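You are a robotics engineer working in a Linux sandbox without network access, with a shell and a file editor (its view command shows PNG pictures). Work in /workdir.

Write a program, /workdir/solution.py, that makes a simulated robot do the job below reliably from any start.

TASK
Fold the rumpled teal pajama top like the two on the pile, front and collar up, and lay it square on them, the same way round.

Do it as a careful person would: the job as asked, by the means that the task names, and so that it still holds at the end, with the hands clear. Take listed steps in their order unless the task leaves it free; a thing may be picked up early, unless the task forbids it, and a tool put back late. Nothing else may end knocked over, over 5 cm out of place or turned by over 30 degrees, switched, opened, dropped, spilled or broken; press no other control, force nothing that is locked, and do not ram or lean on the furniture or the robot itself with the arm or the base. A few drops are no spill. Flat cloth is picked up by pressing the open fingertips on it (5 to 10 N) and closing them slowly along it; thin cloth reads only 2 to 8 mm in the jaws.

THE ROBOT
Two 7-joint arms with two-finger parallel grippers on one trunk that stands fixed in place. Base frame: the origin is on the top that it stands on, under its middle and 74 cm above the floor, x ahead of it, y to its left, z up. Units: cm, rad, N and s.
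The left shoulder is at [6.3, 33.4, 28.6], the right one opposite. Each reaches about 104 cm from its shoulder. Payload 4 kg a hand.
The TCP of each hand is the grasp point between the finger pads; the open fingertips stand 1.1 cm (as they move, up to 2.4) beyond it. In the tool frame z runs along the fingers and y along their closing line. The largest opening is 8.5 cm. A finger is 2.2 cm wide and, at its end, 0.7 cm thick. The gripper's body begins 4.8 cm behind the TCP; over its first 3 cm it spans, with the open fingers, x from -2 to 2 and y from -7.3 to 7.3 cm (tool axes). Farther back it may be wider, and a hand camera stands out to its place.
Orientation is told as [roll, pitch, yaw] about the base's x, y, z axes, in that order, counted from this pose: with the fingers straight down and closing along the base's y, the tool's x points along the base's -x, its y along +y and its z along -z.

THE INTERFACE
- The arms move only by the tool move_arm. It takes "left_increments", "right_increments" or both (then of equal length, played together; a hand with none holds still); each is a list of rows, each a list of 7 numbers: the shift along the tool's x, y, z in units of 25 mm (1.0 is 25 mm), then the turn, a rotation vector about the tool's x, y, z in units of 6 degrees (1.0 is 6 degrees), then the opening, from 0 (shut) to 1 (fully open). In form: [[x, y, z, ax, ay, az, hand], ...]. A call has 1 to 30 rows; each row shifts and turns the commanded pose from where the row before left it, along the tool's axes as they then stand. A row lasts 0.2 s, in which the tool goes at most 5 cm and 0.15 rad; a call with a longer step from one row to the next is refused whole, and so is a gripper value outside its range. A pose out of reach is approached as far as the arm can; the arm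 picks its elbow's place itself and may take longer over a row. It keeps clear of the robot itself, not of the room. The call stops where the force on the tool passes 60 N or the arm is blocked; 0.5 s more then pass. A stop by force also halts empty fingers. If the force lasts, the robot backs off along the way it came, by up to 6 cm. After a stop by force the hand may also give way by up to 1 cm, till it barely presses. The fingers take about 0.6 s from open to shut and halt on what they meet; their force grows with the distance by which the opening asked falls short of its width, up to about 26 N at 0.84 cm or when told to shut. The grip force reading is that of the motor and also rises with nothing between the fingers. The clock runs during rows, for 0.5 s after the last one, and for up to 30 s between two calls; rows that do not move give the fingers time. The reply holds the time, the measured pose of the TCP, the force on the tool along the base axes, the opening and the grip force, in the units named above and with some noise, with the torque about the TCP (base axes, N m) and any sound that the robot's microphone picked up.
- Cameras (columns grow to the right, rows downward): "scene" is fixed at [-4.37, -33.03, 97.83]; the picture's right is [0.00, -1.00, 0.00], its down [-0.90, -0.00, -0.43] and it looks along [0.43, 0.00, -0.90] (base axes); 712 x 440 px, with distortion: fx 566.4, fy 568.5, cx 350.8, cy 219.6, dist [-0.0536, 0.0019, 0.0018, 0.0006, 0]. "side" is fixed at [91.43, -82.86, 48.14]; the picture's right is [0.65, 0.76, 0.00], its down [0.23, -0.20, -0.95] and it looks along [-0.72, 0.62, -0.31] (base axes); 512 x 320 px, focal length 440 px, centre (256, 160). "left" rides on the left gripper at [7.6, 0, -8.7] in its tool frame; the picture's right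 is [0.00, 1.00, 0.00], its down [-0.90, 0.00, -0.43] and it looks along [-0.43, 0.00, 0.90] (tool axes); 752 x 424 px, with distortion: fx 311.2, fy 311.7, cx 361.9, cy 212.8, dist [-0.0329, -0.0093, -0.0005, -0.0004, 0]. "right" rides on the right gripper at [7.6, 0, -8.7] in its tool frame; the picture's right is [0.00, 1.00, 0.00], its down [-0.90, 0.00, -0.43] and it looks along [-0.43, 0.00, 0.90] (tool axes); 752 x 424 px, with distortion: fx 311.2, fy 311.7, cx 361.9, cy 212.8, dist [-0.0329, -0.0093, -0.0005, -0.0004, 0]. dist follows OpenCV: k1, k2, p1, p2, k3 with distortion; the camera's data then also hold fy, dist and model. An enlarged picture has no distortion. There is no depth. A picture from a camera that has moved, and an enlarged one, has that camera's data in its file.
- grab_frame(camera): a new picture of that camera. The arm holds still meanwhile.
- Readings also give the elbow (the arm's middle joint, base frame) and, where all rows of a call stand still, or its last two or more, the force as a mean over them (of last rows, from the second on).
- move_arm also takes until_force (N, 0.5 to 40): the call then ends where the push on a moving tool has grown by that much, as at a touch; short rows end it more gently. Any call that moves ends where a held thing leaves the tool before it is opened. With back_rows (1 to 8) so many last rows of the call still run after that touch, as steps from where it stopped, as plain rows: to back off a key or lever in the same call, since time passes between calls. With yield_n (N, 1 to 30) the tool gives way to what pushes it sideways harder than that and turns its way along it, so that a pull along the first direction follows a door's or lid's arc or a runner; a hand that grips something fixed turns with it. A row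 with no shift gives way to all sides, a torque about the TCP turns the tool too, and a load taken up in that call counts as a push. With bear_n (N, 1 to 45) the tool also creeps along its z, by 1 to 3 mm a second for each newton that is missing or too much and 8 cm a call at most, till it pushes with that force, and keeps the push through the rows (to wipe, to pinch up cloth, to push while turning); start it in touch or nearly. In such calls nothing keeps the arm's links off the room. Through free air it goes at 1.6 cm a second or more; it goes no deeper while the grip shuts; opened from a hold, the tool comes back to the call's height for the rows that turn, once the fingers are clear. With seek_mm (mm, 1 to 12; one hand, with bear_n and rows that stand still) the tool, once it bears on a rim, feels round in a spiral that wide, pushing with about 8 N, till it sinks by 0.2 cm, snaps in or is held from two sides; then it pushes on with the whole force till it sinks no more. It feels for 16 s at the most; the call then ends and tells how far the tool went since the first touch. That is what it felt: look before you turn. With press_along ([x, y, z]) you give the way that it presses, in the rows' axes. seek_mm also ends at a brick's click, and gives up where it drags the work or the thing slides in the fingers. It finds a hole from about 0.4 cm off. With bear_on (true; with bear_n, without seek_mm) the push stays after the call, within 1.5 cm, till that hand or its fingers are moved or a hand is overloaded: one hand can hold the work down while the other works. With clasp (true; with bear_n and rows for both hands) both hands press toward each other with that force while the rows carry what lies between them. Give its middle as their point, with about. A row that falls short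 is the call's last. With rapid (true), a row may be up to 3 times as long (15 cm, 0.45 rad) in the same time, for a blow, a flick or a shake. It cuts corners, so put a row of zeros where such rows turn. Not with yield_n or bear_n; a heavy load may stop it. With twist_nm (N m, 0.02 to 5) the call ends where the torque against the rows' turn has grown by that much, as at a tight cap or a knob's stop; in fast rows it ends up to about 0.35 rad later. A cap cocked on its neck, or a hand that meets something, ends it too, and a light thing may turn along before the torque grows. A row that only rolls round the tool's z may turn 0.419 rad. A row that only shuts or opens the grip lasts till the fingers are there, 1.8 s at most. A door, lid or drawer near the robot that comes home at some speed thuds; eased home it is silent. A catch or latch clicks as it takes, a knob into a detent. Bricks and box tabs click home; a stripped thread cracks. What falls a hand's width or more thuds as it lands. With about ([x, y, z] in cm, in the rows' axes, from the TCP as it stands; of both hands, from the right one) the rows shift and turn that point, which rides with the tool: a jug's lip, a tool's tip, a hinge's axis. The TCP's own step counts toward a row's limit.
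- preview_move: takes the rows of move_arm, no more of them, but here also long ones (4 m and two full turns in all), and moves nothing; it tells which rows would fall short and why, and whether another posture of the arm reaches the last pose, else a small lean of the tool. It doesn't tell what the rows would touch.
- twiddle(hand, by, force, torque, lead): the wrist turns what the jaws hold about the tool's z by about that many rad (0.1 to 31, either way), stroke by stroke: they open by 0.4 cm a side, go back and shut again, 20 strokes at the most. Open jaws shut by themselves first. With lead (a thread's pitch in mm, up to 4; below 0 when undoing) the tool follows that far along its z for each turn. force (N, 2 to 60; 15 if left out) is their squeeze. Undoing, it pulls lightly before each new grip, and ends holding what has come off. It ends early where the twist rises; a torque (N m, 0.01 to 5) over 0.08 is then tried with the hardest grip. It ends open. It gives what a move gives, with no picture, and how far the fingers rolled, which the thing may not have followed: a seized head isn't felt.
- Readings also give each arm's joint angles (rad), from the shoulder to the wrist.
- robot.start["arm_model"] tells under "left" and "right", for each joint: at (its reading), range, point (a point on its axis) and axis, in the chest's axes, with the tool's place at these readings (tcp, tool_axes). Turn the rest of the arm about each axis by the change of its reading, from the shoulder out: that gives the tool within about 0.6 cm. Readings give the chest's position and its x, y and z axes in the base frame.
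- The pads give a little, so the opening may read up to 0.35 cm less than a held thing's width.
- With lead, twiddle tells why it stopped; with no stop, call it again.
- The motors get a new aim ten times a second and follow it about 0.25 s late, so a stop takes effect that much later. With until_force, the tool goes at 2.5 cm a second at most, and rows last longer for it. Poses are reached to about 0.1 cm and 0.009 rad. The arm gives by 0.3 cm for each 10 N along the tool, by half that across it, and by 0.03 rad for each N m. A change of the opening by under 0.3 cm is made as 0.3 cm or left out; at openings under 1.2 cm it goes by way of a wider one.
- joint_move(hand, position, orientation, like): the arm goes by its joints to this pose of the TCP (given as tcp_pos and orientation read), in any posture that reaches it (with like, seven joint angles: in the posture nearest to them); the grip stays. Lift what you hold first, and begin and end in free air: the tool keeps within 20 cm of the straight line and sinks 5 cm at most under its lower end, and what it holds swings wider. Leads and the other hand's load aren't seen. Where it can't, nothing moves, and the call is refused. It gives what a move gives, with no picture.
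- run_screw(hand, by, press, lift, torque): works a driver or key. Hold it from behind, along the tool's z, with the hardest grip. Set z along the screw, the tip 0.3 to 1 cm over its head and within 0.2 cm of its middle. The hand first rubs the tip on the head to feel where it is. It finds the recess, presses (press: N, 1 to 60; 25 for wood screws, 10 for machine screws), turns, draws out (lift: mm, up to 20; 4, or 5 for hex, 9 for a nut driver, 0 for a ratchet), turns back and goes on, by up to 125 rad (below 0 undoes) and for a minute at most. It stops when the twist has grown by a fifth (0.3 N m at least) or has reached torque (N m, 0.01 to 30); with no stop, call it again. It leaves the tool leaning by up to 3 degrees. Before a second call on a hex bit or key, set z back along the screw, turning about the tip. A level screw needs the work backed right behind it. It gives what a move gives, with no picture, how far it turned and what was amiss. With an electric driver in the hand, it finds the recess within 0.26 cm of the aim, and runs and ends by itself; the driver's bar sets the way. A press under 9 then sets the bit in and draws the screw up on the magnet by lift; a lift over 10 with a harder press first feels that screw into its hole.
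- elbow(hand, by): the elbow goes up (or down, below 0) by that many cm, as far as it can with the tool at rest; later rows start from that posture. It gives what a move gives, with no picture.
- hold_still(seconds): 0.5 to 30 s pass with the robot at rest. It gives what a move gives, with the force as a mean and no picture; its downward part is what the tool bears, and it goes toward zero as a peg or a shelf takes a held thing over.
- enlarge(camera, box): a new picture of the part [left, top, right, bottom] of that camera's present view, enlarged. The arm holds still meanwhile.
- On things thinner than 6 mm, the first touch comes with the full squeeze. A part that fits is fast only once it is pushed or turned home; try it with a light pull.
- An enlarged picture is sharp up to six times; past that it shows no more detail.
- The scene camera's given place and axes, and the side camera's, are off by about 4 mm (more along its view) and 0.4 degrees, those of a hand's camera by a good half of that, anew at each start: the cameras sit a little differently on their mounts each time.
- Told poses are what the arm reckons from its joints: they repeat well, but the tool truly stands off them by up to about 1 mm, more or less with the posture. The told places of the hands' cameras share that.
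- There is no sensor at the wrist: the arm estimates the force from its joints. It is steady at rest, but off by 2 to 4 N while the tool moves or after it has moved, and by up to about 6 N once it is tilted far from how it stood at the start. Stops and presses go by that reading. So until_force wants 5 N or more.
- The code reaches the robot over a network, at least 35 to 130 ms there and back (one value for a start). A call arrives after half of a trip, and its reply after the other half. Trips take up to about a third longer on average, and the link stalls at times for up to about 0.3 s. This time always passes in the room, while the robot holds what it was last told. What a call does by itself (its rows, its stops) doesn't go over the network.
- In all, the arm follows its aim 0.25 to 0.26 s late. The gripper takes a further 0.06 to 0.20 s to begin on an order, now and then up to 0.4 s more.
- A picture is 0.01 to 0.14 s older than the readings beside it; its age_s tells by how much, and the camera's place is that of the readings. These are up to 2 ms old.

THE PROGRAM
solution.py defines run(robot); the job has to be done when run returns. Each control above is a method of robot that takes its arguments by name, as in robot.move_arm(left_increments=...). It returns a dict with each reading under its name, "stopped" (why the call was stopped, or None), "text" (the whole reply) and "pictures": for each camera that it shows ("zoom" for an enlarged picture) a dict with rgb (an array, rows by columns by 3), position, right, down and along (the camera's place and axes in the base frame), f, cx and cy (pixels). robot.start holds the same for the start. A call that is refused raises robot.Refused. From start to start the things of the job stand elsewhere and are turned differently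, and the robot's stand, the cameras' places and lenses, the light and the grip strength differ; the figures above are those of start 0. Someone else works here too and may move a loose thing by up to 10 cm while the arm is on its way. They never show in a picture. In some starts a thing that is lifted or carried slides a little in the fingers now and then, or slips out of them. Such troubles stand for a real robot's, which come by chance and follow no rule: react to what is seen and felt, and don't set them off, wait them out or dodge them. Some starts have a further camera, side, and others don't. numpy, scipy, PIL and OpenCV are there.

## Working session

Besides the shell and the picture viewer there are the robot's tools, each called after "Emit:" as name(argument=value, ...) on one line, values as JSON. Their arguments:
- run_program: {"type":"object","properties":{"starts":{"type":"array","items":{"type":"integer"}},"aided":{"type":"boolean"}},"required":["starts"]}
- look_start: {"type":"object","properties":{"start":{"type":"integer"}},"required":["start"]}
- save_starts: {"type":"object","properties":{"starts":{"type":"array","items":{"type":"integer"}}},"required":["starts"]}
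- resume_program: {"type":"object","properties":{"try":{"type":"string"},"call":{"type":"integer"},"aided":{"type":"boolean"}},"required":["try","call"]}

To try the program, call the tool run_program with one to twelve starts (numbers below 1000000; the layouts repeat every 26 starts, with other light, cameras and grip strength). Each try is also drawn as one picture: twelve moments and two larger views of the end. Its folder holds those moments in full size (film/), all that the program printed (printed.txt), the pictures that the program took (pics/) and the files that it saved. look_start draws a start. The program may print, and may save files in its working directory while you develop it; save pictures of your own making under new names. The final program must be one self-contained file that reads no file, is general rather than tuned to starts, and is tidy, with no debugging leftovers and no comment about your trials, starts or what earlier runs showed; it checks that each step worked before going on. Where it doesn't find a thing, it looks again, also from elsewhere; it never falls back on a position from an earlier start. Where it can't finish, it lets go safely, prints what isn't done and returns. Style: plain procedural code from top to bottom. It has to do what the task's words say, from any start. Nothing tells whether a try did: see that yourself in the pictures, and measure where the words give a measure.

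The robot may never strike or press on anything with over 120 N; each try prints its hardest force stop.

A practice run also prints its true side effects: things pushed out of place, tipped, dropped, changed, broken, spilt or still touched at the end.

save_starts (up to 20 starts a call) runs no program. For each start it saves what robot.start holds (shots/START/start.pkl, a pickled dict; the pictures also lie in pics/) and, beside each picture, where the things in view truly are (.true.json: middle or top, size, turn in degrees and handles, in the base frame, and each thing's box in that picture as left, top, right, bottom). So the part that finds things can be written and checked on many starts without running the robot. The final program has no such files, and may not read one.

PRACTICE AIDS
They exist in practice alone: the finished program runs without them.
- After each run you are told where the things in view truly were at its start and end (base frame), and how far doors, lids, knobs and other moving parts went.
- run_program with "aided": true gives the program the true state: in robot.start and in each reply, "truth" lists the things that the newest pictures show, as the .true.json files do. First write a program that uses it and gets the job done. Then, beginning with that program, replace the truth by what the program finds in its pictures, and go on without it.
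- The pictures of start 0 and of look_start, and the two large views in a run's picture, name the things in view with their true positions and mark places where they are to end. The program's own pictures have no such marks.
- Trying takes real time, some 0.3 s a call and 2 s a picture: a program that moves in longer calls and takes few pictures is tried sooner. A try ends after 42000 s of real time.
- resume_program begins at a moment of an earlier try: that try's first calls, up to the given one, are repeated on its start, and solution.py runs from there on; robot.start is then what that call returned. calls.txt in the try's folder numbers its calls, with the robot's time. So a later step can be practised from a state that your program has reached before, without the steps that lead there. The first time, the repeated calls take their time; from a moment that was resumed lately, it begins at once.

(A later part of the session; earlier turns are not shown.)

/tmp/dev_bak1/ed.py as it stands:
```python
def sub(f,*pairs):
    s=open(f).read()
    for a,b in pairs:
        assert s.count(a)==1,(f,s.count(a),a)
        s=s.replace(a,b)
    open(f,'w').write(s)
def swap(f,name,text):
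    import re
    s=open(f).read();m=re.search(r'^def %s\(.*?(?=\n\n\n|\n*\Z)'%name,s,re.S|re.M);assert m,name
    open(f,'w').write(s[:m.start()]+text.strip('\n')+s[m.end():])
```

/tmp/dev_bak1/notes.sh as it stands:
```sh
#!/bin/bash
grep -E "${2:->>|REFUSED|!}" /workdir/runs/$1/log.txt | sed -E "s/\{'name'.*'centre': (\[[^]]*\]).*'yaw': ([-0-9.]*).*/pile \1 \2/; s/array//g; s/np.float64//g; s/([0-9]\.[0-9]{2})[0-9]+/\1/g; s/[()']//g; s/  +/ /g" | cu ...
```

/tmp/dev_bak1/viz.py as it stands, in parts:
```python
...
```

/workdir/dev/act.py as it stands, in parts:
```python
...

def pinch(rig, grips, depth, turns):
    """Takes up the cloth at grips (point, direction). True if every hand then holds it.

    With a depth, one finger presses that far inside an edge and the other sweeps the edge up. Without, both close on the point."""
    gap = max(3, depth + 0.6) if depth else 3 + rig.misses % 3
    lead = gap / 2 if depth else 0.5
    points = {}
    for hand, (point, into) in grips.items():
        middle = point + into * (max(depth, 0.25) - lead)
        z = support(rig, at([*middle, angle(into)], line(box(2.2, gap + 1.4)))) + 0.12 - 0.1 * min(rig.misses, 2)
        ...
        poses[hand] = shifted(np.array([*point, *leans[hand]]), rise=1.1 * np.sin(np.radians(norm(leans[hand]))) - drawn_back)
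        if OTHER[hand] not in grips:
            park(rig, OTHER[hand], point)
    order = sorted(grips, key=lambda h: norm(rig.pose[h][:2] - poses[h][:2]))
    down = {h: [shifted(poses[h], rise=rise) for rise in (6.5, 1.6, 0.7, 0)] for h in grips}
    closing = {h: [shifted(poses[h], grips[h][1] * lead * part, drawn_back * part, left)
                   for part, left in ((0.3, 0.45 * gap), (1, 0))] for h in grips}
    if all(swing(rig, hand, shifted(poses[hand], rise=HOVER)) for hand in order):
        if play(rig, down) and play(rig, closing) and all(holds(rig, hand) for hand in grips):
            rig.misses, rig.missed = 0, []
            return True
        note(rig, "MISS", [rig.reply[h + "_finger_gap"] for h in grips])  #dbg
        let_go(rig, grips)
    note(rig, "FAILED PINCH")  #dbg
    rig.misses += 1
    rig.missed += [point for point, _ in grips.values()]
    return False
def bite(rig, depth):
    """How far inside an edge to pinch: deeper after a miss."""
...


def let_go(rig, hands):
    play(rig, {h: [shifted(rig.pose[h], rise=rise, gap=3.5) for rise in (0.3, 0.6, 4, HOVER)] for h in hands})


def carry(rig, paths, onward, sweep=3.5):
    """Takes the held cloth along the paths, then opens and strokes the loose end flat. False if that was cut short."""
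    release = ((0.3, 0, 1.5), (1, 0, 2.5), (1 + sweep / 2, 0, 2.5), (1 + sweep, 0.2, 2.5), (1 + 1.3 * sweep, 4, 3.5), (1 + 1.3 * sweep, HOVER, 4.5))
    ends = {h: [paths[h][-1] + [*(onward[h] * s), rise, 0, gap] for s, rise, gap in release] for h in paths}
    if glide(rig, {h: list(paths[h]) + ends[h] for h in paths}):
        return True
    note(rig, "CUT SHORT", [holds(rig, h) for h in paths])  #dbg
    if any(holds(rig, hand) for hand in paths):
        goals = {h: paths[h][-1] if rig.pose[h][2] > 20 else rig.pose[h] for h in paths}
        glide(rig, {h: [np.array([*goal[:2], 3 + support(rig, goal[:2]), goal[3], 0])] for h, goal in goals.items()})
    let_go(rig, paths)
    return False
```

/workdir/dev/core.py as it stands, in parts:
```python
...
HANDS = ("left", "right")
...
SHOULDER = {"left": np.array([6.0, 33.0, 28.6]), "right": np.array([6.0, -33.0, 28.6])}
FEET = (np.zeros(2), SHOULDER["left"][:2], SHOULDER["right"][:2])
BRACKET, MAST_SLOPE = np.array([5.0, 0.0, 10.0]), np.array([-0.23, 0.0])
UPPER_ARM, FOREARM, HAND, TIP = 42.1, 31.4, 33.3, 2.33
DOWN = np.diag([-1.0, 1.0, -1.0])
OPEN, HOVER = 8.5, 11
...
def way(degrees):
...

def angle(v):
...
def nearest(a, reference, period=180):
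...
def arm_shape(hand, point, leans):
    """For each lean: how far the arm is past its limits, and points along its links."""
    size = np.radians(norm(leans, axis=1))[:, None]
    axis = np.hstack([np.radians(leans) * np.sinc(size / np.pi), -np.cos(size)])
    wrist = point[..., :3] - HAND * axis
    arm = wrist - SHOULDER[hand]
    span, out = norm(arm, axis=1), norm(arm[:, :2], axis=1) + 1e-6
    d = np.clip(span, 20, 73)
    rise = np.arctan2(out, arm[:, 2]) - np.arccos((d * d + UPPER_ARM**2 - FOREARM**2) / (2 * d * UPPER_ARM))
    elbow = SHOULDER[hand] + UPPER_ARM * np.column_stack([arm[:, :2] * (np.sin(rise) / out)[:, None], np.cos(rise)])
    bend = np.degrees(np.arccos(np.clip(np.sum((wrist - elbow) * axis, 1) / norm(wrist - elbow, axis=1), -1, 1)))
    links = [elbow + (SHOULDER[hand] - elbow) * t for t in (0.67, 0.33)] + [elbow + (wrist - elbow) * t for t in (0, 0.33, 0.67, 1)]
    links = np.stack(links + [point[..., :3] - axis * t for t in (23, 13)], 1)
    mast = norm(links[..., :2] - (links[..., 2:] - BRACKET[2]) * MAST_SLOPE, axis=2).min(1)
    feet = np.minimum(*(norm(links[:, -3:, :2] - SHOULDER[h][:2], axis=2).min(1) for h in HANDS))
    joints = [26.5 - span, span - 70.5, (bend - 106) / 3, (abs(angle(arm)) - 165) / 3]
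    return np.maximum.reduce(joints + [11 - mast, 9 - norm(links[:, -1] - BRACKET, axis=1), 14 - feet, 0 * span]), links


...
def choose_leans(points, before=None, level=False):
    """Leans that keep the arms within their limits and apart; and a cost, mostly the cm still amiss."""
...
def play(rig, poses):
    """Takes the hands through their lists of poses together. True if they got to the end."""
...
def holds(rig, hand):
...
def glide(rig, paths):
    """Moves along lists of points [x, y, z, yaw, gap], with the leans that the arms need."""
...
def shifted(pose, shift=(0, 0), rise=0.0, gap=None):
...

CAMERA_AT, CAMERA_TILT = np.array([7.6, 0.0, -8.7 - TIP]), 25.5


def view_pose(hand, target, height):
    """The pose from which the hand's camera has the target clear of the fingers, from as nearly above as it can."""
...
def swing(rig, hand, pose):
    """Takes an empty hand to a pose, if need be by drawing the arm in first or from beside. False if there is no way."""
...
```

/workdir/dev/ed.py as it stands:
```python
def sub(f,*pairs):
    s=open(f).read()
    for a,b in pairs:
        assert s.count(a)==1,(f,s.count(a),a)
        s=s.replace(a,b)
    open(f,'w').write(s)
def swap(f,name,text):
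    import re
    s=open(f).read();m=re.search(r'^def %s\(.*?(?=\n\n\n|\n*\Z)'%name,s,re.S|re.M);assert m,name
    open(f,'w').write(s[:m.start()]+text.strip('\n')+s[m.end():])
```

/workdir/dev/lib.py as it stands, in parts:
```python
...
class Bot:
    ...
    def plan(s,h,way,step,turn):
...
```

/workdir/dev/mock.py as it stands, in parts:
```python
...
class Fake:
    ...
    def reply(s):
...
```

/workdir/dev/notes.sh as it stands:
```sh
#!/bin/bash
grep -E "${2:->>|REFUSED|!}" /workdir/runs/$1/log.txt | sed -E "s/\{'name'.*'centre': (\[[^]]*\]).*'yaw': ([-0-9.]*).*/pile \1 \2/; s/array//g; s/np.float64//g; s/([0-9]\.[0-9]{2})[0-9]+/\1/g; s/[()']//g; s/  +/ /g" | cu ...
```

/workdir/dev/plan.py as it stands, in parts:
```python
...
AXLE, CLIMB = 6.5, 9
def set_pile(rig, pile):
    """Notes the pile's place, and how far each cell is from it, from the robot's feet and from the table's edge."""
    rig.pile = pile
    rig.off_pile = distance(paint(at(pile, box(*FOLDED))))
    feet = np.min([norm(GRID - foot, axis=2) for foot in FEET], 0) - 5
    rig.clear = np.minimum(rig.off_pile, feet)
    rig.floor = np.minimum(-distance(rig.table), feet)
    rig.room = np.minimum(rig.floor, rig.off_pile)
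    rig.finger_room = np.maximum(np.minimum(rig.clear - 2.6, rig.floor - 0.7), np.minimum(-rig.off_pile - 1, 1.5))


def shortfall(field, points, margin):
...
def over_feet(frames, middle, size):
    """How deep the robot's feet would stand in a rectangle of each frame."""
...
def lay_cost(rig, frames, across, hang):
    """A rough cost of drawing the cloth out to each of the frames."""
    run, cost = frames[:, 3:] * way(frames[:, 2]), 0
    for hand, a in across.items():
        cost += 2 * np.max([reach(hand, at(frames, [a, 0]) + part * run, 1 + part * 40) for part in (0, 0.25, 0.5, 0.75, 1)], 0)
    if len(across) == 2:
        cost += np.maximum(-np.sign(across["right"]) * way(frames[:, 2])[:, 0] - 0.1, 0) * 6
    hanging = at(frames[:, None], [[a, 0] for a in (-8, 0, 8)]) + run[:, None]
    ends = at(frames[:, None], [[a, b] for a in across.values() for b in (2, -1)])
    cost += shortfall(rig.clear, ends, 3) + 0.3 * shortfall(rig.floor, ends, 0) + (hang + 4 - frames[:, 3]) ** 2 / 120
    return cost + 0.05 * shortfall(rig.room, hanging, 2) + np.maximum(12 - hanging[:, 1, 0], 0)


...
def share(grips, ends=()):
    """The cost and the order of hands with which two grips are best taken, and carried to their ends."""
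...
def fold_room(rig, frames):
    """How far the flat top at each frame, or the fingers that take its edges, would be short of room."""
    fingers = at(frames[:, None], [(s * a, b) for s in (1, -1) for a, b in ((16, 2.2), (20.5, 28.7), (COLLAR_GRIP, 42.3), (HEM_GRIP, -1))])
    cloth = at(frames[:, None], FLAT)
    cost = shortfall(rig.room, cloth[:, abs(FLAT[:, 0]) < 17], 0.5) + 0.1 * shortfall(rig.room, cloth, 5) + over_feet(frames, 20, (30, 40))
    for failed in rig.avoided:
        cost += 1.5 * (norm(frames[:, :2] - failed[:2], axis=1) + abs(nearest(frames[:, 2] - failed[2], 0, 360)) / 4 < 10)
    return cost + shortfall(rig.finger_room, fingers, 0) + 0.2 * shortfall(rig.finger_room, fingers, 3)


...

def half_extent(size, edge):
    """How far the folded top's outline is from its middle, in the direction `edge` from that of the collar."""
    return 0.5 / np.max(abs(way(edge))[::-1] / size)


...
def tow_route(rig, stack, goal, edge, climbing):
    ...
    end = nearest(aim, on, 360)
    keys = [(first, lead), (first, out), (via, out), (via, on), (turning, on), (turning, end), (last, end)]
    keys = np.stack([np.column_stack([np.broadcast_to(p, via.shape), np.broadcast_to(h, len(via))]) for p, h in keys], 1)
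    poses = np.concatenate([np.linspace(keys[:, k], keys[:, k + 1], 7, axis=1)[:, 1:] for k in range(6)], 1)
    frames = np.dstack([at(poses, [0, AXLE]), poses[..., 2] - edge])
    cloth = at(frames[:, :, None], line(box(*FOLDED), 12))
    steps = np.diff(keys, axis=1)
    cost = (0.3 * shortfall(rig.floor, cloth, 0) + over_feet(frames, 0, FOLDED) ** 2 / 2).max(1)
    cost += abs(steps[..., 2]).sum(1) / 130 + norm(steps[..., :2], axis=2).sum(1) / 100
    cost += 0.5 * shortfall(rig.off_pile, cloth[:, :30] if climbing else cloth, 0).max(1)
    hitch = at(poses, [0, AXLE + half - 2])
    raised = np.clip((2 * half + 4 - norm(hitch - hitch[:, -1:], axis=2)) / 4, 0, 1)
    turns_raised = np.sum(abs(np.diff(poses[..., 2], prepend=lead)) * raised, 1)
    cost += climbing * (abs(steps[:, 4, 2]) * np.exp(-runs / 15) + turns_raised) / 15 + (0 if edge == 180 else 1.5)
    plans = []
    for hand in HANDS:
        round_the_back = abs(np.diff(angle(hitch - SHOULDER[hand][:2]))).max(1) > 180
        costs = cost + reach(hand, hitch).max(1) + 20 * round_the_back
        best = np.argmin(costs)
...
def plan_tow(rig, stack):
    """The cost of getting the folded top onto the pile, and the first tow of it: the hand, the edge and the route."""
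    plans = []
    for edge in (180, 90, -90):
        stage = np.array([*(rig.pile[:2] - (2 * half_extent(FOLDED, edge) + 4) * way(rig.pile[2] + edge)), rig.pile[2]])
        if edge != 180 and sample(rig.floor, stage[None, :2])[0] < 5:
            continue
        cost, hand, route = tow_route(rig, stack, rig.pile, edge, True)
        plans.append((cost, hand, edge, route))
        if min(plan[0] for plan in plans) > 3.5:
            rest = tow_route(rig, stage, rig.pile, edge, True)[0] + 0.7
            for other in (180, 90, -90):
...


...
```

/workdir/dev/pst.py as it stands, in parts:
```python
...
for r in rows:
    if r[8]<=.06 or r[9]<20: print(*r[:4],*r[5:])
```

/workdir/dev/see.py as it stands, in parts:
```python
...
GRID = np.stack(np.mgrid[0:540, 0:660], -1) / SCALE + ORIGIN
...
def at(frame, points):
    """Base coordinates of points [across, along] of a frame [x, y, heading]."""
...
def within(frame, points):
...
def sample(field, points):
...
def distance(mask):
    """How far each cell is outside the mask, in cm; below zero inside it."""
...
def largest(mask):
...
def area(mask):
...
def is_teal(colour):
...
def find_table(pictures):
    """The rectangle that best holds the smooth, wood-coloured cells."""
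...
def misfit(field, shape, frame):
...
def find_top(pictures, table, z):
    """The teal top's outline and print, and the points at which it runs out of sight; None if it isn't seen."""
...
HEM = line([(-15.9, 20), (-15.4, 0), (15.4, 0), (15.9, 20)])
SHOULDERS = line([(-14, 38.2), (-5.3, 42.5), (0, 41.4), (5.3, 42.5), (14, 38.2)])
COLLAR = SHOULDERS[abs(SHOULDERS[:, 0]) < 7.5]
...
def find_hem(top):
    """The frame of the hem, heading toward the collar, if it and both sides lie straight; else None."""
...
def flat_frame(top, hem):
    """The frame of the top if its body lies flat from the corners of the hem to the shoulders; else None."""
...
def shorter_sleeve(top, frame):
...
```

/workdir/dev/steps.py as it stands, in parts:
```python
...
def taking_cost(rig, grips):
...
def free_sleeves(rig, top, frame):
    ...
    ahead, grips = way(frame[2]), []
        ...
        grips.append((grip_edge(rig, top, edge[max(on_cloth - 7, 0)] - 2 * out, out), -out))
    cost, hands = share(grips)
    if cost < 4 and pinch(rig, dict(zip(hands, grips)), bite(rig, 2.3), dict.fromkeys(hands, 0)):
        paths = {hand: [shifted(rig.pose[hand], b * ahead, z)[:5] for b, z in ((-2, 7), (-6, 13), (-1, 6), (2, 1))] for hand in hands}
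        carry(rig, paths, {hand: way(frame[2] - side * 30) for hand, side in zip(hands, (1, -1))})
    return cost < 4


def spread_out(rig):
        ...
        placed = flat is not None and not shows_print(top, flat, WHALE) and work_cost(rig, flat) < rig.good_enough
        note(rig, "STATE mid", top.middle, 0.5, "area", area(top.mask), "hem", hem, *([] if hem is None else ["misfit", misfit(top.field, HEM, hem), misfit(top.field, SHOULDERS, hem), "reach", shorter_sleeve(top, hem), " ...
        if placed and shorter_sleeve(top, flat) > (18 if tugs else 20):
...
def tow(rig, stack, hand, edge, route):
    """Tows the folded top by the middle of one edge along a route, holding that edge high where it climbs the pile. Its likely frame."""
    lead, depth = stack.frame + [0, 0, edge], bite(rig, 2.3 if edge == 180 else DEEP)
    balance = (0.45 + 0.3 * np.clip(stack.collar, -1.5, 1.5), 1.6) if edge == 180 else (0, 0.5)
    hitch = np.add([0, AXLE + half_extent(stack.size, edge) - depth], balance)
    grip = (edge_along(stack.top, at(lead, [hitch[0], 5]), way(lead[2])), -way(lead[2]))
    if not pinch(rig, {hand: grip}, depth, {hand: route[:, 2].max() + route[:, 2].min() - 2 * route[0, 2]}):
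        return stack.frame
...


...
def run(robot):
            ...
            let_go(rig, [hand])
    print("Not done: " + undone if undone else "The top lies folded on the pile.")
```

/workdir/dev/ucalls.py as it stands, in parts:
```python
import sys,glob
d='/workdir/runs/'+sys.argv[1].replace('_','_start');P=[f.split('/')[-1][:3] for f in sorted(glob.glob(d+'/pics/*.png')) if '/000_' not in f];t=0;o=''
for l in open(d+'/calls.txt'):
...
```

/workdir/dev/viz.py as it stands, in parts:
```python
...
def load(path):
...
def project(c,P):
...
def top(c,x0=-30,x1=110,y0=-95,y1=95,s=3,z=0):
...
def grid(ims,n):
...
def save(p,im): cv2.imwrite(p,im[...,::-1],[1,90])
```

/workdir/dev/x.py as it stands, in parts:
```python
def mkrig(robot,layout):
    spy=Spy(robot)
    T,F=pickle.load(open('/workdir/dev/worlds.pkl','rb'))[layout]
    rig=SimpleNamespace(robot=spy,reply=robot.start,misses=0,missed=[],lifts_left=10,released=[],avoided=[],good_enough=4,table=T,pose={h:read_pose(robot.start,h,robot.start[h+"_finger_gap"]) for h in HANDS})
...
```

```bash
cd /workdir/dev; ./notes.sh 053_start80 ">> (STATE.*hem \[|hem op)" | cut -c1-170 | sed 's/>> //; s/STATE mid//' | tail -18; python3 seq.py 9 180 36 053_80:STATE 053_92:STATE
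```

```text
hem option right, left 1 0.04 8.4 [ 5.4 -4.4 -38.5 42. ]
 [ 19.07 -17.69] 0.5 area 1377.67 hem [ 2.34 -4.52 -37.98] misfit 0.15 0.56 reach 20.21 print True flat True False
hem option left, right -1 1.39 8.37 [ 5.4 -4.4 -38.5 42. ]
hem option right, left -1 3.89 6.62 [ 6. -3.8 -34.5 42. ]
 [ 26.16 -19.06] 0.5 area 1226.44 hem [ 12.64 -5.15 -45.93] misfit 0.16 2.29 reach 17.81 print False flat False False
hem option left, right 1 0.26 6.63 [ 6. -3.8 -34.5 42. ]
hem option right, left 1 2.05 8.67 [ 5.4 -4.4 -38.5 42. ]
 [ 23.2 -15.16] 0.5 area 1331.44 hem [ 5.87 -3.46 -33.63] misfit 0.19 0.59 reach 18.07 print False flat True True
 [ 23.21 -15.48] 0.5 area 1307.67 hem [ 6.65 -3.96 -34.55] misfit 0.18 1.64 reach 18.69 print False flat False False
 [36.66 -1.42] 0.5 area 1061.78 hem [ 32.3 -17.64 73.87] misfit 0.23 4.0 reach 18.3 print False flat False False
hem option left, right 1 0.35 6.63 [ 6. -3.8 -34.5 42. ]
hem option right, left 1 1.57 8.35 [ 5.4 -4.4 -38.5 42. ]
 [ 16.78 -15.24] 0.5 area 1285.22 hem [ 0.76 -1.12 -43.68] misfit 0.28 0.43 reach 17.73 print False flat True False
hem option left, right 1 0.0 6.62 [ 6. -3.8 -34.5 42. ]
hem option right, left 1 4.53 8.62 [ 5.4 -4.4 -38.5 42. ]
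 [ 21.94 -15.19] 0.5 area 1320.33 hem [ 4.44 -3.2 -32.42] misfit 0.11 0.85 reach 15.81 print False flat True True
 [ 21.88 -15.18] 0.5 area 1320.44 hem [ 4.37 -3.38 -32.17] misfit 0.15 0.79 reach 15.93 print False flat True True
 [ 21.69 -14.97] 0.5 area 1305.33 hem [ 4.38 -3.37 -32.15] misfit 0.15 0.43 reach 15.91 print False flat True True
```

View /tmp/a.jpg

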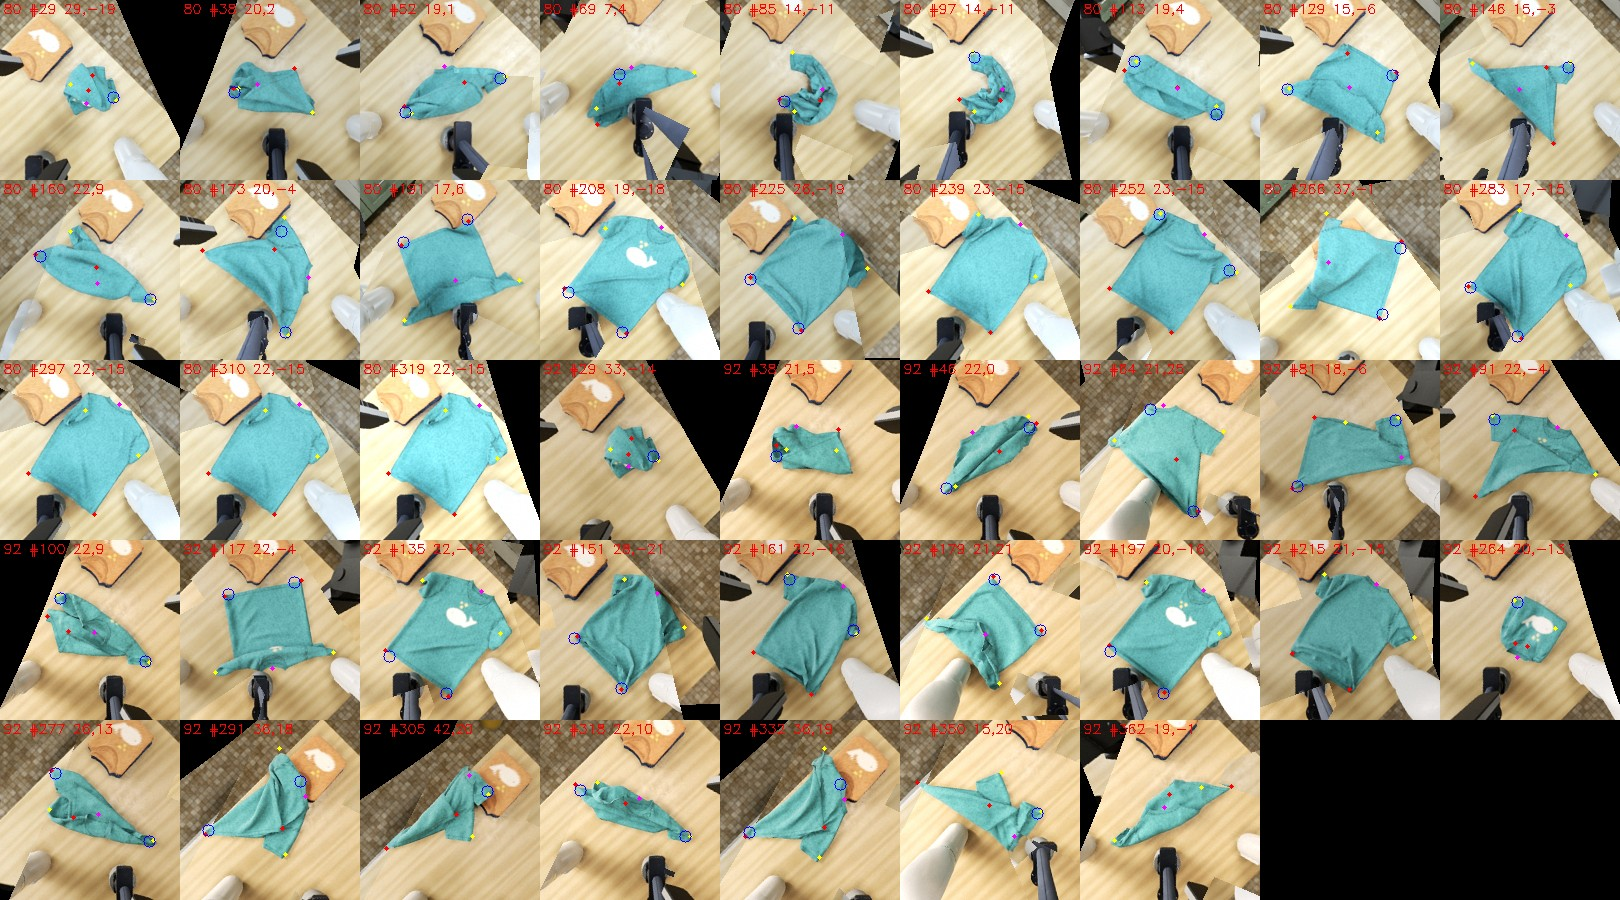

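```bash
cd /workdir/dev; python3 pst.py 053; cat > /tmp/e.py <<'EOF'
from ed import *
sub('core.py',('''    joints = [26.5 - span, span - 70.5, (bend - 106) / 3, (abs(angle(arm)) - 165) / 3]
    return np.maximum.reduce(joints + [11 - mast, 9 - norm(links[:, -1] - BRACKET, axis=1), 14 - feet, 0 * span]), links
''','''    tip = np.minimum(*(norm(point[..., :2] - SHOULDER[h][:2], axis=-1) for h in HANDS))
    excess = [26.5 - span, span - 70.5, 11 - out, (bend - 106) / 3, (abs(angle(arm)) - 165) / 3, 0 * span]
    excess += [11 - mast, 9 - norm(links[:, -1] - BRACKET, axis=1), 14 - feet, 10.5 - tip + 0 * span]
    if point.shape[-1] > 4:
        ahead = np.append(way(point[3]), 0)
        camera = point[:3] + CAMERA_AT[2] * axis - CAMERA_AT[0] * (ahead - axis * (axis @ ahead)[:, None])
        excess += [10.5 - norm(camera[:, :2] - SHOULDER[h][:2], axis=1) for h in HANDS]
    return np.maximum.reduce(excess), links
'''),
('''CAMERA_AT, CAMERA_TILT = np.array([7.6, 0.0, -8.7 - TIP]), 25.5


''',''),
('''DOWN = np.diag''','''CAMERA_AT, CAMERA_TILT = np.array([7.6, 0.0, -8.7 - TIP]), 25.5
DOWN = np.diag'''))
sub('act.py',('''def let_go(rig, hands):
    play(rig, {h: [shifted(rig.pose[h], rise=rise, gap=3.5) for rise in (0.3, 0.6, 4, HOVER)] for h in hands})
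''','''def part_hands(rig):
    """Takes the empty hands apart where they stand close, so that either arm is free to swing."""
    between = rig.pose["left"][:3] - rig.pose["right"][:3]
    if norm(between) < 24:
        options = [{h: shifted(rig.pose[h], 10 * way(angle(between) + turn), 8)[:5] for h, turn in zip(HANDS, (a, b + 180))}
                   for a in range(-90, 91, 45) for b in range(-90, 91, 45)]
        best = min(options, key=lambda points: choose_leans(points)[1] - norm(points["left"][:2] - points["right"][:2]) / 10)
        glide(rig, {hand: [best[hand]] for hand in HANDS})


def let_go(rig, hands):
    play(rig, {h: [shifted(rig.pose[h], rise=rise, gap=3.5) for rise in (0.3, 0.6, 4, HOVER)] for h in hands})
    part_hands(rig)
'''),
('''for h in paths}):
        return True
''','''for h in paths}):
        part_hands(rig)
        return True
'''),
("def pinch(rig, grips, depth, turns):\n    \"\"\"Takes up the cloth at grips (point, direction). True if every hand then holds it.","def pinch(rig, grips, depth, turns, thickness=0):\n    \"\"\"Takes up the cloth at grips (point, direction). True if every hand then holds at least that thickness of it."),
("all(holds(rig, hand) for hand in grips):","all(holds(rig, h) and rig.reply[h + \"_finger_gap\"] > thickness for h in grips):"))
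sub('plan.py',('''    cost += 0.5 * shortfall(rig.off_pile, cloth[:, :30] if climbing else cloth, 0).max(1)
''','''    off_line = abs(within(np.array([*last, aim]), poses[..., :2])[..., 0]) / 6 + abs(poses[..., 2] - poses[:, -1:, 2]) / 20
    astray = np.clip(off_line - 0.8, 0, 1) if climbing else 1
    cost += 0.5 * np.max(astray * shortfall(rig.off_pile, cloth, 0), 1)
'''),
("    cost += abs(steps[..., 2]).sum(1) / 130 + norm","    cost += abs(steps[..., 2]).sum(1) / 100 + norm"),
("        if min(plan[0] for plan in plans) > 3.5:\n","        staged = norm(stack[:2] - stage[:2]) < 5 and abs(nearest(stack[2] - stage[2], 0, 360)) < 15\n        if min(plan[0] for plan in plans) > 3.5 and not staged:\n"),
("over_feet(frames, 20, (30, 40))","over_feet(frames, 19, (30, 43))"),
("    cost += shortfall(rig.clear, ends, 3) + ","    cost += shortfall(rig.clear, ends, 3) + 0.1 * shortfall(rig.off_feet, ends, 13) + "),
('''    feet = np.min([norm(GRID - foot, axis=2) for foot in FEET], 0) - 5
    rig.clear = np.minimum(rig.off_pile, feet)
    rig.floor = np.minimum(-distance(rig.table), feet)
''','''    rig.off_feet = np.min([norm(GRID - foot, axis=2) for foot in FEET], 0) - 5
    rig.clear = np.minimum(rig.off_pile, rig.off_feet)
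    rig.floor = np.minimum(-distance(rig.table), rig.off_feet)
'''))
sub('steps.py',("bite(rig, 2.3 if edge == 180 else DEEP)","bite(rig, 2.3 if edge == 180 else 4.5)"),
('''    balance = (0.45 + 0.3 * np.clip(stack.collar, -1.5, 1.5), 1.6) if edge == 180 else (0, 0.5)
    hitch = np.add([0, AXLE + half_extent(stack.size, edge) - depth], balance)
''','''    balance = 0.55 + 0.2 * np.clip(stack.collar, -1.5, 1.5) if edge == 180 else 0
    hitch = np.array([balance, AXLE + half_extent(stack.size, edge) - depth + 1.6])
    both_halves = 0.5 if edge != 180 and rig.misses < 2 else 0
'''),("- 2 * route[0, 2]}):","- 2 * route[0, 2]}, both_halves):"))
swap('plan.py','half_extent','''
def half_extent(size, edge):
    return size[1] / 2 if edge == 180 else size[0] / 2
''')
EOF
PYTHONPATH=. python3 /tmp/e.py
cat > flats.py <<'EOF'
import sys,glob,re,pickle
from tw import *
np.set_printoptions(suppress=True,linewidth=200,precision=1)
for g in sys.argv[1:]:
  for d in sorted(glob.glob(f'/workdir/runs/{g}_start*')):
    pics=[];L=open(d+'/log.txt').read().split('\n');T=find_table([pickle.load(open(f,'rb'))[0] for f in sorted(glob.glob(d+'/p0[1-6]_*.pkl'))])
    for i,l in enumerate(L):
        m=re.match(r'#(\d+) pic (p\d+) (\w+)',l)
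        if m: pics.append(m)
        if l.startswith('>> STATE') and 'print False flat True' in l:
            D=[pickle.load(open(f'{d}/{p[2]}_{p[3]}.pkl','rb')) for p in pics[-3:]];t=find_top([x[0] for x in D],T,.4);f=flat_frame(t,find_hem(t));tr=D[-1][1]
            nxt=next((x.split()[1] for x in L[i+1:] if x.startswith('>>')),'')
            print(d.split('start')[1],pics[-1][1],nxt,int(area(t.mask)),'sl %.1f'%shorter_sleeve(t,f),'hem %.2f sh %.2f col %.2f'%tuple(misfit(t.field,s,f) for s in (HEM,SHOULDERS,COLLAR)),sample(t.field,at(f,[(-5.3,42.5),(5.3,42.5),(-15,.4),(15,.4)])),within(f,np.array(tr['neck'][:2])),tr['lies_open'],tr['top_z'])
        if l.startswith('>>'): pics=[]
EOF
python3 flats.py 053
```

```text
corner [(0, 0, 51), (5, 0, 2), (14, 0, 1), (28, 0, 1)]
cross [(0, 0, 2), (5, 4, 28), (14, 0, 6), (28, 0, 0)]
ends [(0, 0, 102), (5, 0, 14), (14, 0, 20), (28, 0, 6)]
hem [(0, 2, 51), (5, 0, 7), (14, 0, 13), (28, 0, 1)]
side [(0, 0, 40), (5, 0, 7), (14, 0, 6), (28, 0, 3)]
tow [(0, 0, 18), (5, 0, 0), (14, 0, 0), (28, 0, 0)]
101 32 corner l 0 4.6 5.1 0.4 6.7 (0.24, 2.6)
101 41 ends l 0 7.2 8.5 0.45 5.7 (0.4, 5.5)
101 41 ends r 0 7.9 8.9 0.32 5.9 (0.24, 4.2)
101 119 corner l 1 11.4 12.8 0.32 8.5 (0.29, 8.0)
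101 140 ends l 0 3.3 4.7 0.35 4.3 (0.19, 22.8)
101 140 ends r 0 11.8 11.3 0.64 10.9 (0.4, 22.8)
101 154 ends l 0 0.6 2.8 0.4 8.4 (0.4, 7.5)
101 154 ends r 0 6.7 8.4 0.32 6.4 (0.29, 5.1)
101 164 ends r 0 4.2 5.5 0.45 8.4 (0.45, 8.0)
101 173 corner l 0 3.5 0.2 0.35 7.4 (0.32, 6.4)
101 182 ends l 0 5.7 1.7 0.4 8.9 (0.35, 8.1)
101 192 ends l 0 3.1 1.6 0.4 8.0 (0.35, 7.9)
101 216 ends l 1 5.2 6.0 0.19 9.2 (0.16, 8.5)
101 263 side l 0 5.5 8.5 0.48 13.2 (4.51, 0.1)
101 272 cross l 9 5.4 5.7 1.04 4.7 (4.51, 0.1)
101 299 corner l 0 5.4 5.7 0.29 7.1 (0.24, 5.5)
101 308 ends l 0 4.7 4.2 0.45 6.2 (0.4, 4.5)
102 69 corner l 0 13.0 10.2 0.44 8.0 (0.4, 6.8)
102 78 ends l 0 8.0 10.9 0.56 7.6 (0.32, 28.5)
102 90 corner r 0 9.4 8.2 0.28 10.6 (0.28, 10.4)
102 104 ends l 0 7.6 8.4 0.44 7.1 (0.36, 5.1)
102 104 ends r 0 6.7 8.8 0.4 10.2 (0.4, 9.8)
102 136 ends r 0 14.7 13.5 0.68 9.3 (0.56, 4.9)
102 153 corner l 0 4.2 5.9 0.36 8.4 (0.32, 6.6)
102 162 ends l 0 8.1 8.9 0.36 14.6 (0.28, 28.8)
102 181 corner r 0 12.0 11.7 0.64 6.4 (0.6, 3.9)
102 195 ends r 0 14.5 14.0 0.64 9.7 (0.44, 4.5)
102 212 corner l 0 3.6 4.5 0.36 11.9 (0.36, 12.0)
102 221 ends l 0 12.9 12.6 0.8 6.1 (0.4, 29.2)
102 239 corner r 1 9.1 10.5 0.52 10.1 (0.36, 29.0)
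102 253 ends r 0 11.5 11.3 0.44 5.6 (0.36, 3.9)
102 270 ends l 6 1.4 7.2 0.4 8.0 (0.4, 8.1)
102 270 ends r 36 5.8 8.3 0.36 10.2 (0.32, 9.8)
102 289 ends l 6 4.0 4.2 0.4 8.3 (0.4, 7.6)
102 308 corner l 0 7.1 8.5 0.4 7.6 (0.36, 6.2)
102 317 ends l 0 9.1 12.0 0.68 17.4 (0.4, 28.4)
102 336 corner r 0 9.2 8.1 0.56 13.9 (0.48, 18.9)
102 350 ends l 0 5.5 6.3 0.6 12.0 (0.44, 29.1)
102 350 ends r 0 11.6 14.0 0.76 15.5 (0.64, 12.8)
103 32 corner l 0 12.5 13.7 0.28 3.5 (0.17, 28.1)
103 40 corner l 0 4.2 3.6 0.38 7.7 (0.35, 6.7)
103 50 ends l 1 6.6 7.0 0.38 6.8 (0.35, 6.2)
103 50 ends r 0 4.6 4.0 0.49 9.6 (0.38, 27.7)
103 60 ends l 3 3.8 3.6 0.45 8.7 (0.45, 8.2)
103 60 ends r 0 6.9 5.7 0.38 5.9 (0.38, 5.7)
103 84 hem l 0 4.0 2.2 0.38 7.5 (4.51, 0.1)
103 110 side l 0 6.7 4.9 0.56 11.2 (4.48, 0.1)
103 171 corner l 21 4.5 4.3 0.32 10.5 (0.28, 9.9)
103 193 ends r 0 5.8 5.1 0.28 5.4 (0.24, 4.2)
103 206 ends l 0 4.9 5.3 0.35 7.4 (0.32, 7.1)
103 206 ends r 0 8.0 5.5 0.32 8.2 (0.28, 7.8)
103 220 corner l 0 5.9 6.6 0.38 7.4 (0.32, 5.0)
103 229 ends l 0 4.2 5.1 0.45 9.4 (0.38, 8.9)
103 229 ends r 0 8.3 9.4 0.45 7.2 (0.38, 6.5)
103 241 corner l 0 5.0 5.2 0.35 9.9 (0.32, 9.3)
103 250 ends l 0 5.9 4.6 0.38 8.8 (0.38, 8.1)
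103 259 corner l 0 7.7 6.5 0.38 8.1 (0.35, 7.3)
103 268 ends l 0 12.9 14.2 0.38 4.5 (0.17, 28.0)
103 278 ends l 0 5.2 6.4 0.35 7.7 (0.35, 7.1)
103 298 hem l 0 4.6 5.8 0.35 10.6 (4.48, 0.0)
103 310 side l 0 4.7 3.5 0.32 7.8 (4.51, 0.1)
103 328 cross l 12 8.9 6.9 0.0 18.9 (3.46, 0.0)
103 337 cross l 9 8.6 12.8 1.29 5.8 (4.48, 0.0)
103 337 cross r 12 7.6 7.3 0.73 13.1 (4.55, 0.0)
103 365 corner l 0 8.7 9.0 0.21 8.4 (0.21, 8.5)
80 56 ends r 12 9.3 10.6 0.36 9.9 (0.33, 9.4)
80 72 corner l 6 14.6 14.7 0.63 9.8 (0.45, 29.3)
80 100 corner l 0 6.6 6.5 0.48 7.0 (0.45, 6.2)
80 117 ends l 0 7.9 10.0 0.48 9.7 (0.36, 28.9)
80 133 ends r 45 7.5 5.6 0.33 6.1 (0.33, 5.5)
80 164 ends l 27 3.0 2.2 0.21 5.6 (0.21, 5.4)
80 164 ends r 15 6.6 6.2 0.45 17.6 (0.45, 17.6)
80 177 ends l 0 3.0 1.9 0.36 8.0 (0.36, 7.2)
80 256 ends l 0 1.2 0.6 0.39 9.9 (0.36, 10.1)
80 301 hem l 0 -0.7 -1.5 0.0 22.9 (3.48, 0.1)
80 314 hem l 0 -0.3 -0.8 0.0 24.0 (3.48, 0.1)
81 41 ends r 0 7.5 9.6 0.44 12.9 (0.4, 33.5)
81 55 corner l 0 5.2 5.8 0.2 9.3 (0.16, 8.8)
81 90 ends l 0 5.4 7.0 0.4 9.9 (0.36, 7.6)
81 104 ends l 0 4.6 3.4 0.36 11.2 (0.36, 10.7)
81 104 ends r 0 2.9 3.6 0.4 7.9 (0.4, 9.0)
81 137 side r 0 7.2 6.9 0.4 12.8 (4.49, 0.1)
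81 147 cross r 13 9.2 7.0 0.0 24.1 (3.48, 0.0)
81 157 cross l 10 5.1 4.5 0.52 19.6 (4.49, 0.0)
83 32 corner r 0 23.9 25.8 0.8 3.5 (0.21, 22.5)
83 41 corner l 0 8.5 4.4 0.4 4.9 (0.36, 4.1)
83 50 ends r 21 12.3 10.9 0.4 6.7 (0.36, 6.5)
83 67 ends l 0 5.7 8.5 0.51 7.5 (0.44, 23.0)
83 67 ends r 0 5.4 6.3 0.44 6.9 (0.44, 6.5)
83 86 corner l 0 4.1 4.8 0.36 6.7 (0.32, 5.8)
83 147 side l 0 5.1 5.9 0.4 9.0 (4.52, 0.2)
84 33 corner r 0 13.0 12.0 0.29 3.2 (0.0, 26.4)
84 42 corner l 0 13.8 13.2 0.47 7.0 (0.44, 5.5)
84 51 ends l 1 14.6 15.3 0.4 7.4 (0.29, 3.8)
84 51 ends r 0 10.3 11.1 0.4 8.4 (0.4, 7.3)
84 68 ends l 9 5.2 3.8 0.25 12.0 (0.25, 11.8)
84 84 corner r 0 12.9 10.2 0.47 12.6 (0.36, 32.7)
84 106 ends l 0 6.6 4.7 0.29 7.7 (0.25, 6.6)
84 106 ends r 0 4.7 5.1 0.4 11.9 (0.4, 11.6)
84 119 ends r 21 5.3 5.1 0.32 10.0 (0.32, 10.1)
84 190 cross r 12 10.3 9.0 0.44 8.7 (4.52, 0.0)
84 226 corner r 45 8.9 10.0 0.25 5.6 (0.21, 3.9)
84 248 ends r 0 7.4 8.2 0.4 11.7 (0.4, 11.3)
87 39 corner l 6 5.6 4.5 0.48 15.9 (0.39, 42.6)
87 49 ends l 3 4.5 6.9 0.37 8.4 (0.37, 8.8)
87 62 ends r 3 3.0 1.8 0.37 8.9 (0.37, 8.9)
87 120 side r 0 3.2 4.2 0.37 9.9 (4.49, 0.1)
87 133 cross l 9 6.4 4.6 0.0 27.8 (3.47, 0.0)
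87 133 cross r 12 5.9 4.8 0.37 14.9 (3.56, 0.0)
87 142 cross r 12 7.3 6.5 0.71 17.9 (4.49, 0.0)
92 32 corner l 0 9.9 10.0 0.25 16.8 (0.25, 16.6)
92 50 ends l 24 1.7 2.8 0.35 17.3 (0.33, 16.3)
92 50 ends r 0 9.0 8.9 0.4 8.5 (0.35, 6.7)
92 94 corner l 0 4.6 5.6 0.33 14.2 (0.33, 13.8)
92 139 hem r 15 5.8 5.7 0.4 19.3 (0.35, 42.1)
92 165 ends l 3 2.0 3.0 0.28 18.9 (0.28, 18.7)
92 183 hem l 0 3.8 3.4 0.45 15.3 (0.4, 13.6)
92 219 side r 30 4.2 5.3 0.35 9.4 (4.53, 0.0)
92 234 side r 0 3.0 3.4 0.35 14.9 (4.47, 0.1)
92 251 cross r 2 7.9 7.4 0.35 5.4 (4.55, 0.0)
92 267 corner l 1 10.2 8.1 0.25 5.2 (0.25, 4.5)
92 295 ends r 0 2.6 4.4 0.4 9.7 (0.4, 9.6)
92 322 ends r 9 6.6 5.2 0.4 8.6 (0.35, 7.7)
92 353 corner r 0 7.0 4.0 0.35 9.4 (0.35, 8.9)
94 47 ends l 0 5.6 3.8 0.49 8.1 (0.38, 25.7)
94 47 ends r 15 6.8 4.1 0.45 8.8 (0.45, 8.4)
94 60 corner l 0 5.5 6.7 0.24 8.1 (0.21, 8.2)
94 69 ends l 9 2.0 2.4 0.32 4.4 (0.32, 5.0)
94 69 ends r 30 0.7 -0.1 0.38 8.7 (0.35, 8.5)
94 79 ends l 0 3.6 3.6 0.35 7.3 (0.32, 7.4)
94 79 ends r 0 6.1 3.8 0.35 7.4 (0.35, 6.9)
94 89 ends l 3 10.0 7.4 0.35 7.1 (0.35, 7.1)
94 135 cross l 6 7.1 6.8 0.53 8.3 (4.48, 0.1)
94 148 tow r 0 4.2 4.5 0.49 16.3 (0.45, 25.2)
95 32 corner l 0 8.0 6.4 0.27 5.6 (0.24, 3.3)
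95 40 corner l 0 4.6 5.9 0.33 11.3 (0.33, 10.4)
95 62 hem l 0 5.2 4.6 0.33 10.4 (0.33, 10.3)
97 32 corner l 0 8.4 9.4 0.38 4.7 (0.16, 21.9)
97 46 corner l 0 3.7 4.2 0.38 6.8 (0.35, 5.9)
97 60 ends r 21 9.6 8.1 0.35 11.5 (0.32, 21.8)
97 137 cross l 13 0.4 0.5 0.0 15.7 (3.49, 0.2)
97 137 cross r 10 7.2 4.6 0.26 4.3 (3.52, 0.0)
97 147 cross r 6 11.4 10.8 0.58 2.4 (4.54, 0.0)
97 177 corner r 0 6.8 3.8 0.32 8.6 (0.32, 8.8)
97 205 ends r 0 7.9 5.2 0.35 5.1 (0.35, 4.7)
97 222 corner l 0 4.1 4.3 0.61 10.2 (0.38, 21.8)
97 236 corner l 0 11.6 10.6 0.64 8.9 (0.48, 21.6)
97 252 ends r 21 6.3 10.7 0.67 10.2 (0.48, 21.9)
97 270 ends l 0 4.6 4.3 0.35 4.8 (0.32, 4.9)
97 270 ends r 3 15.1 15.5 0.67 6.9 (0.29, 22.2)
97 284 ends r 0 7.2 6.7 0.35 8.1 (0.35, 7.6)
97 336 side r 27 7.5 4.6 0.45 7.3 (4.48, 0.2)
97 358 cross r 0 9.8 13.7 0.48 10.0 (4.48, 0.1)
101 80 side 1366 sl 21.6 hem 0.35 sh 0.32 col 0.29 [ 0.1  0.5  0.5 -0.3] [ 0.  41.8] 0.92 3.3
101 212 lay 1359 sl 17.7 hem 0.34 sh 0.43 col 0.35 [-0.5 -0.4  0.3 -0.8] [-0.5 42.3] 0.92 3.9
101 250 side 1402 sl 20.9 hem 0.29 sh 0.41 col 0.32 [-0.2 -0.2 -0.7 -0.3] [ 0.1 42.4] 0.95 3.1
103 80 STATE 1377 sl 19.1 hem 0.27 sh 0.44 col 0.40 [-0.4 -0.2 -0.7 -0.8] [-0.4 42.3] 0.93 3.3
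103 93 side 1418 sl 21.3 hem 0.27 sh 0.34 col 0.33 [-0.3 -0.2 -0.6 -0.8] [-0.4 42.3] 0.96 2.9
103 294 STATE 1369 sl 18.9 hem 0.13 sh 0.19 col 0.26 [ 0.5  0.3 -0.1 -0.2] [ 0.7 41.7] 0.95 2.2
103 306 side 1414 sl 20.2 hem 0.15 sh 0.16 col 0.12 [ 0.2 -0.3  0.2 -0.2] [ 0.4 41.8] 0.97 2.8
80 239 STATE 1331 sl 18.3 hem 0.20 sh 0.51 col 0.55 [-0.2 -0.1 -0.5  0. ] [-0.2 42.5] 0.87 5.1
80 283 hem 1285 sl 17.9 hem 0.31 sh 0.27 col 0.25 [ 0.2  0.1  0.4 -0.2] [-0.2 41.6] 0.87 3.9
80 297 MISS 1320 sl 15.9 hem 0.23 sh 0.28 col 0.22 [ 0.2 -0.5 -0.2 -0.6] [ 0.2 42. ] 0.88 3.1
80 310 MISS 1320 sl 16.0 hem 0.26 sh 0.27 col 0.23 [-0.1 -0.5 -0.2 -0.7] [ 0.2 42. ] 0.88 3.1
80 319  1305 sl 15.9 hem 0.18 sh 0.35 col 0.22 [-0.2  0.  -0.1 -0.7] [ 0.6 42.3] 0.87 3.1
81 124 side 1426 sl 20.7 hem 0.29 sh 0.39 col 0.28 [-0.1 -0.1 -0.5 -0.6] [ 0.5 41.5] 0.93 2.6
83 143 side 1492 sl 23.9 hem 0.55 sh 0.50 col 0.42 [-0.2 -0.4  1.  -1.2] [ 0.6 42.5] 0.99 2.5
84 156 MISS 1385 sl 18.6 hem 0.20 sh 0.31 col 0.31 [ 0.4 -0.2 -0.5  0.5] [ 0.2 42.3] 0.95 2.6
84 168 side 1387 sl 18.5 hem 0.20 sh 0.31 col 0.32 [ 0.4 -0.2 -0.5  0.5] [ 0.3 42.4] 0.95 2.6
84 271 side 1382 sl 20.5 hem 0.20 sh 0.24 col 0.16 [ 0.2 -0.1 -0.4 -0.3] [ 0.3 42. ] 0.94 2.5
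87 86 STATE 1371 sl 19.7 hem 0.25 sh 0.20 col 0.11 [-0.1 -0.  -0.3 -0.8] [-0.2 41.7] 0.92 3.7
87 103 side 1446 sl 21.8 hem 0.28 sh 0.20 col 0.12 [-0.1 -0.2 -0.4 -0.9] [-0.5 41.7] 0.97 2.9
92 215 side 1423 sl 21.1 hem 0.48 sh 0.34 col 0.44 [-0.3 -0.2  0.1 -0.4] [ 0.2 42.1] 0.94 2.9
94 109 side 1401 sl 20.0 hem 0.37 sh 0.32 col 0.25 [-0.2 -0.4 -0.8 -0.5] [ 0.2 42.3] 0.93 3.1
95 68 side 1416 sl 20.1 hem 0.27 sh 0.36 col 0.41 [-0.6 -0.2 -0.5 -0.8] [ 0.3 42.1] 0.94 4.3
97 101 STATE 1423 sl 18.3 hem 0.35 sh 0.94 col 1.18 [-1.4 -0.1 -0.6 -0.7] [-0.5 43.1] 0.93 2.6
97 114 side 1475 sl 21.6 hem 0.38 sh 0.68 col 0.68 [-0.8 -0.1 -0.6 -0.9] [-0.5 42.5] 0.96 2.2
97 315 STATE 1404 sl 19.6 hem 0.28 sh 0.58 col 0.36 [-0.4 -0.4  0.  -0.6] [ 0.5 41.9] 0.93 2.8
97 332 side 1459 sl 21.5 hem 0.35 sh 0.59 col 0.47 [-0.5 -0.5 -0.2 -0.5] [ 0.5 42. ] 0.96 3.0
```

```bash
cd /workdir/dev; sed -i 's/if r\[8\]<=.06 or r\[9\]<20/if r[8]<=.06/' pst.py; cat > /tmp/e.py <<'EOF'
from ed import *
sub('steps.py',('''    cost, hands = share(grips)
    if cost < 4 and''','''    hands = share(grips)[1]
    cost = taking_cost(rig, dict(zip(hands, grips)))
    if cost < 2.5 and'''),("    return cost < 4\n","    return cost < 2.5\n"))
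EOF
PYTHONPATH=. python3 /tmp/e.py
python3 - <<'EOF'
import pickle,glob
for s in (95,81):
    f=sorted(glob.glob(f'/workdir/runs/053_start{s}/p*.pkl'))[-1];print(pickle.load(open(f,'rb'))[1])
EOF
cat > fin.py <<'EOF'
import sys,glob,re,pickle
import viz
from steps import *
# the last hand picture of each run, from above, with the pile's outline
W=pickle.load(open('worlds.pkl','rb'));ims=[];N=int(sys.argv[1]);S=1600//N
for g in sys.argv[2:]:
  for d in sorted(glob.glob('/workdir/runs/'+(g.replace('_','_start') if '_' in g else g+'_start*')),key=lambda d:int(d.split('start')[1])):
    if 'lies folded' not in open(d+'/printed.txt').read(): continue
    P=sorted(glob.glob(d+'/pics/*.png'),key=lambda f:int(f.split('/')[-1].split('_')[0]));c=viz.load(P[-1])
    t=viz.top(c,-60,120,-110,110,1,5.4);col=np.log(t.astype('f4')+4);m=largest(is_teal(col)&(col[...,1]>col[...,0]+.35));i,j=np.argwhere(m).mean(0);mid=np.array([120-i,110-j])
    H=17;s=S/(2*H);X,Y=np.meshgrid(mid[0]+H-np.arange(S)/s,mid[1]+H-np.arange(S)/s,indexing='ij');u,v=viz.project(c,np.stack([X,Y,0*X+5.4],-1))
    im=cv2.remap(c['rgb'],u.astype('f4'),v.astype('f4'),cv2.INTER_CUBIC);cv2.putText(im,d.split('start')[1],(3,15),0,.5,(255,0,0),2);ims.append(im)
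viz.save('/tmp/a.jpg',viz.grid(ims,N))
EOF
python3 fin.py 4 053
```

```text
{'name': 'teal pajama top', 'centre': [46.5, 71.2, 5.4], 'corners': [[59.6, 72.1, 5.7], [47.4, 84.6, 6.0], [32.0, 70.6, 4.8], [44.1, 57.3, 5.3]], 'top_z': 7.7, 'own_corners': [[43.8, 62.8, 5.0], [39.1, 66.8, 5.1], [45.1, 75.1, 5.5], [50.1, 65.3, 5.6]], 'lies_open': 0.29, 'neck': [38.0, 62.7, 4.3]}
{'name': 'teal pajama top', 'centre': [81.9, -34.6, 5.4], 'corners': [[94.5, -35.3, 4.4], [82.2, -20.0, 5.9], [68.5, -32.9, 6.0], [82.0, -47.4, 5.9]], 'top_z': 7.9, 'own_corners': [[72.8, -31.1, 4.9], [78.0, -24.8, 4.9], [82.1, -28.5, 5.2], [77.9, -39.9, 5.1]], 'lies_open': 0.27, 'neck': [75.2, -26.0, 4.3]}
```

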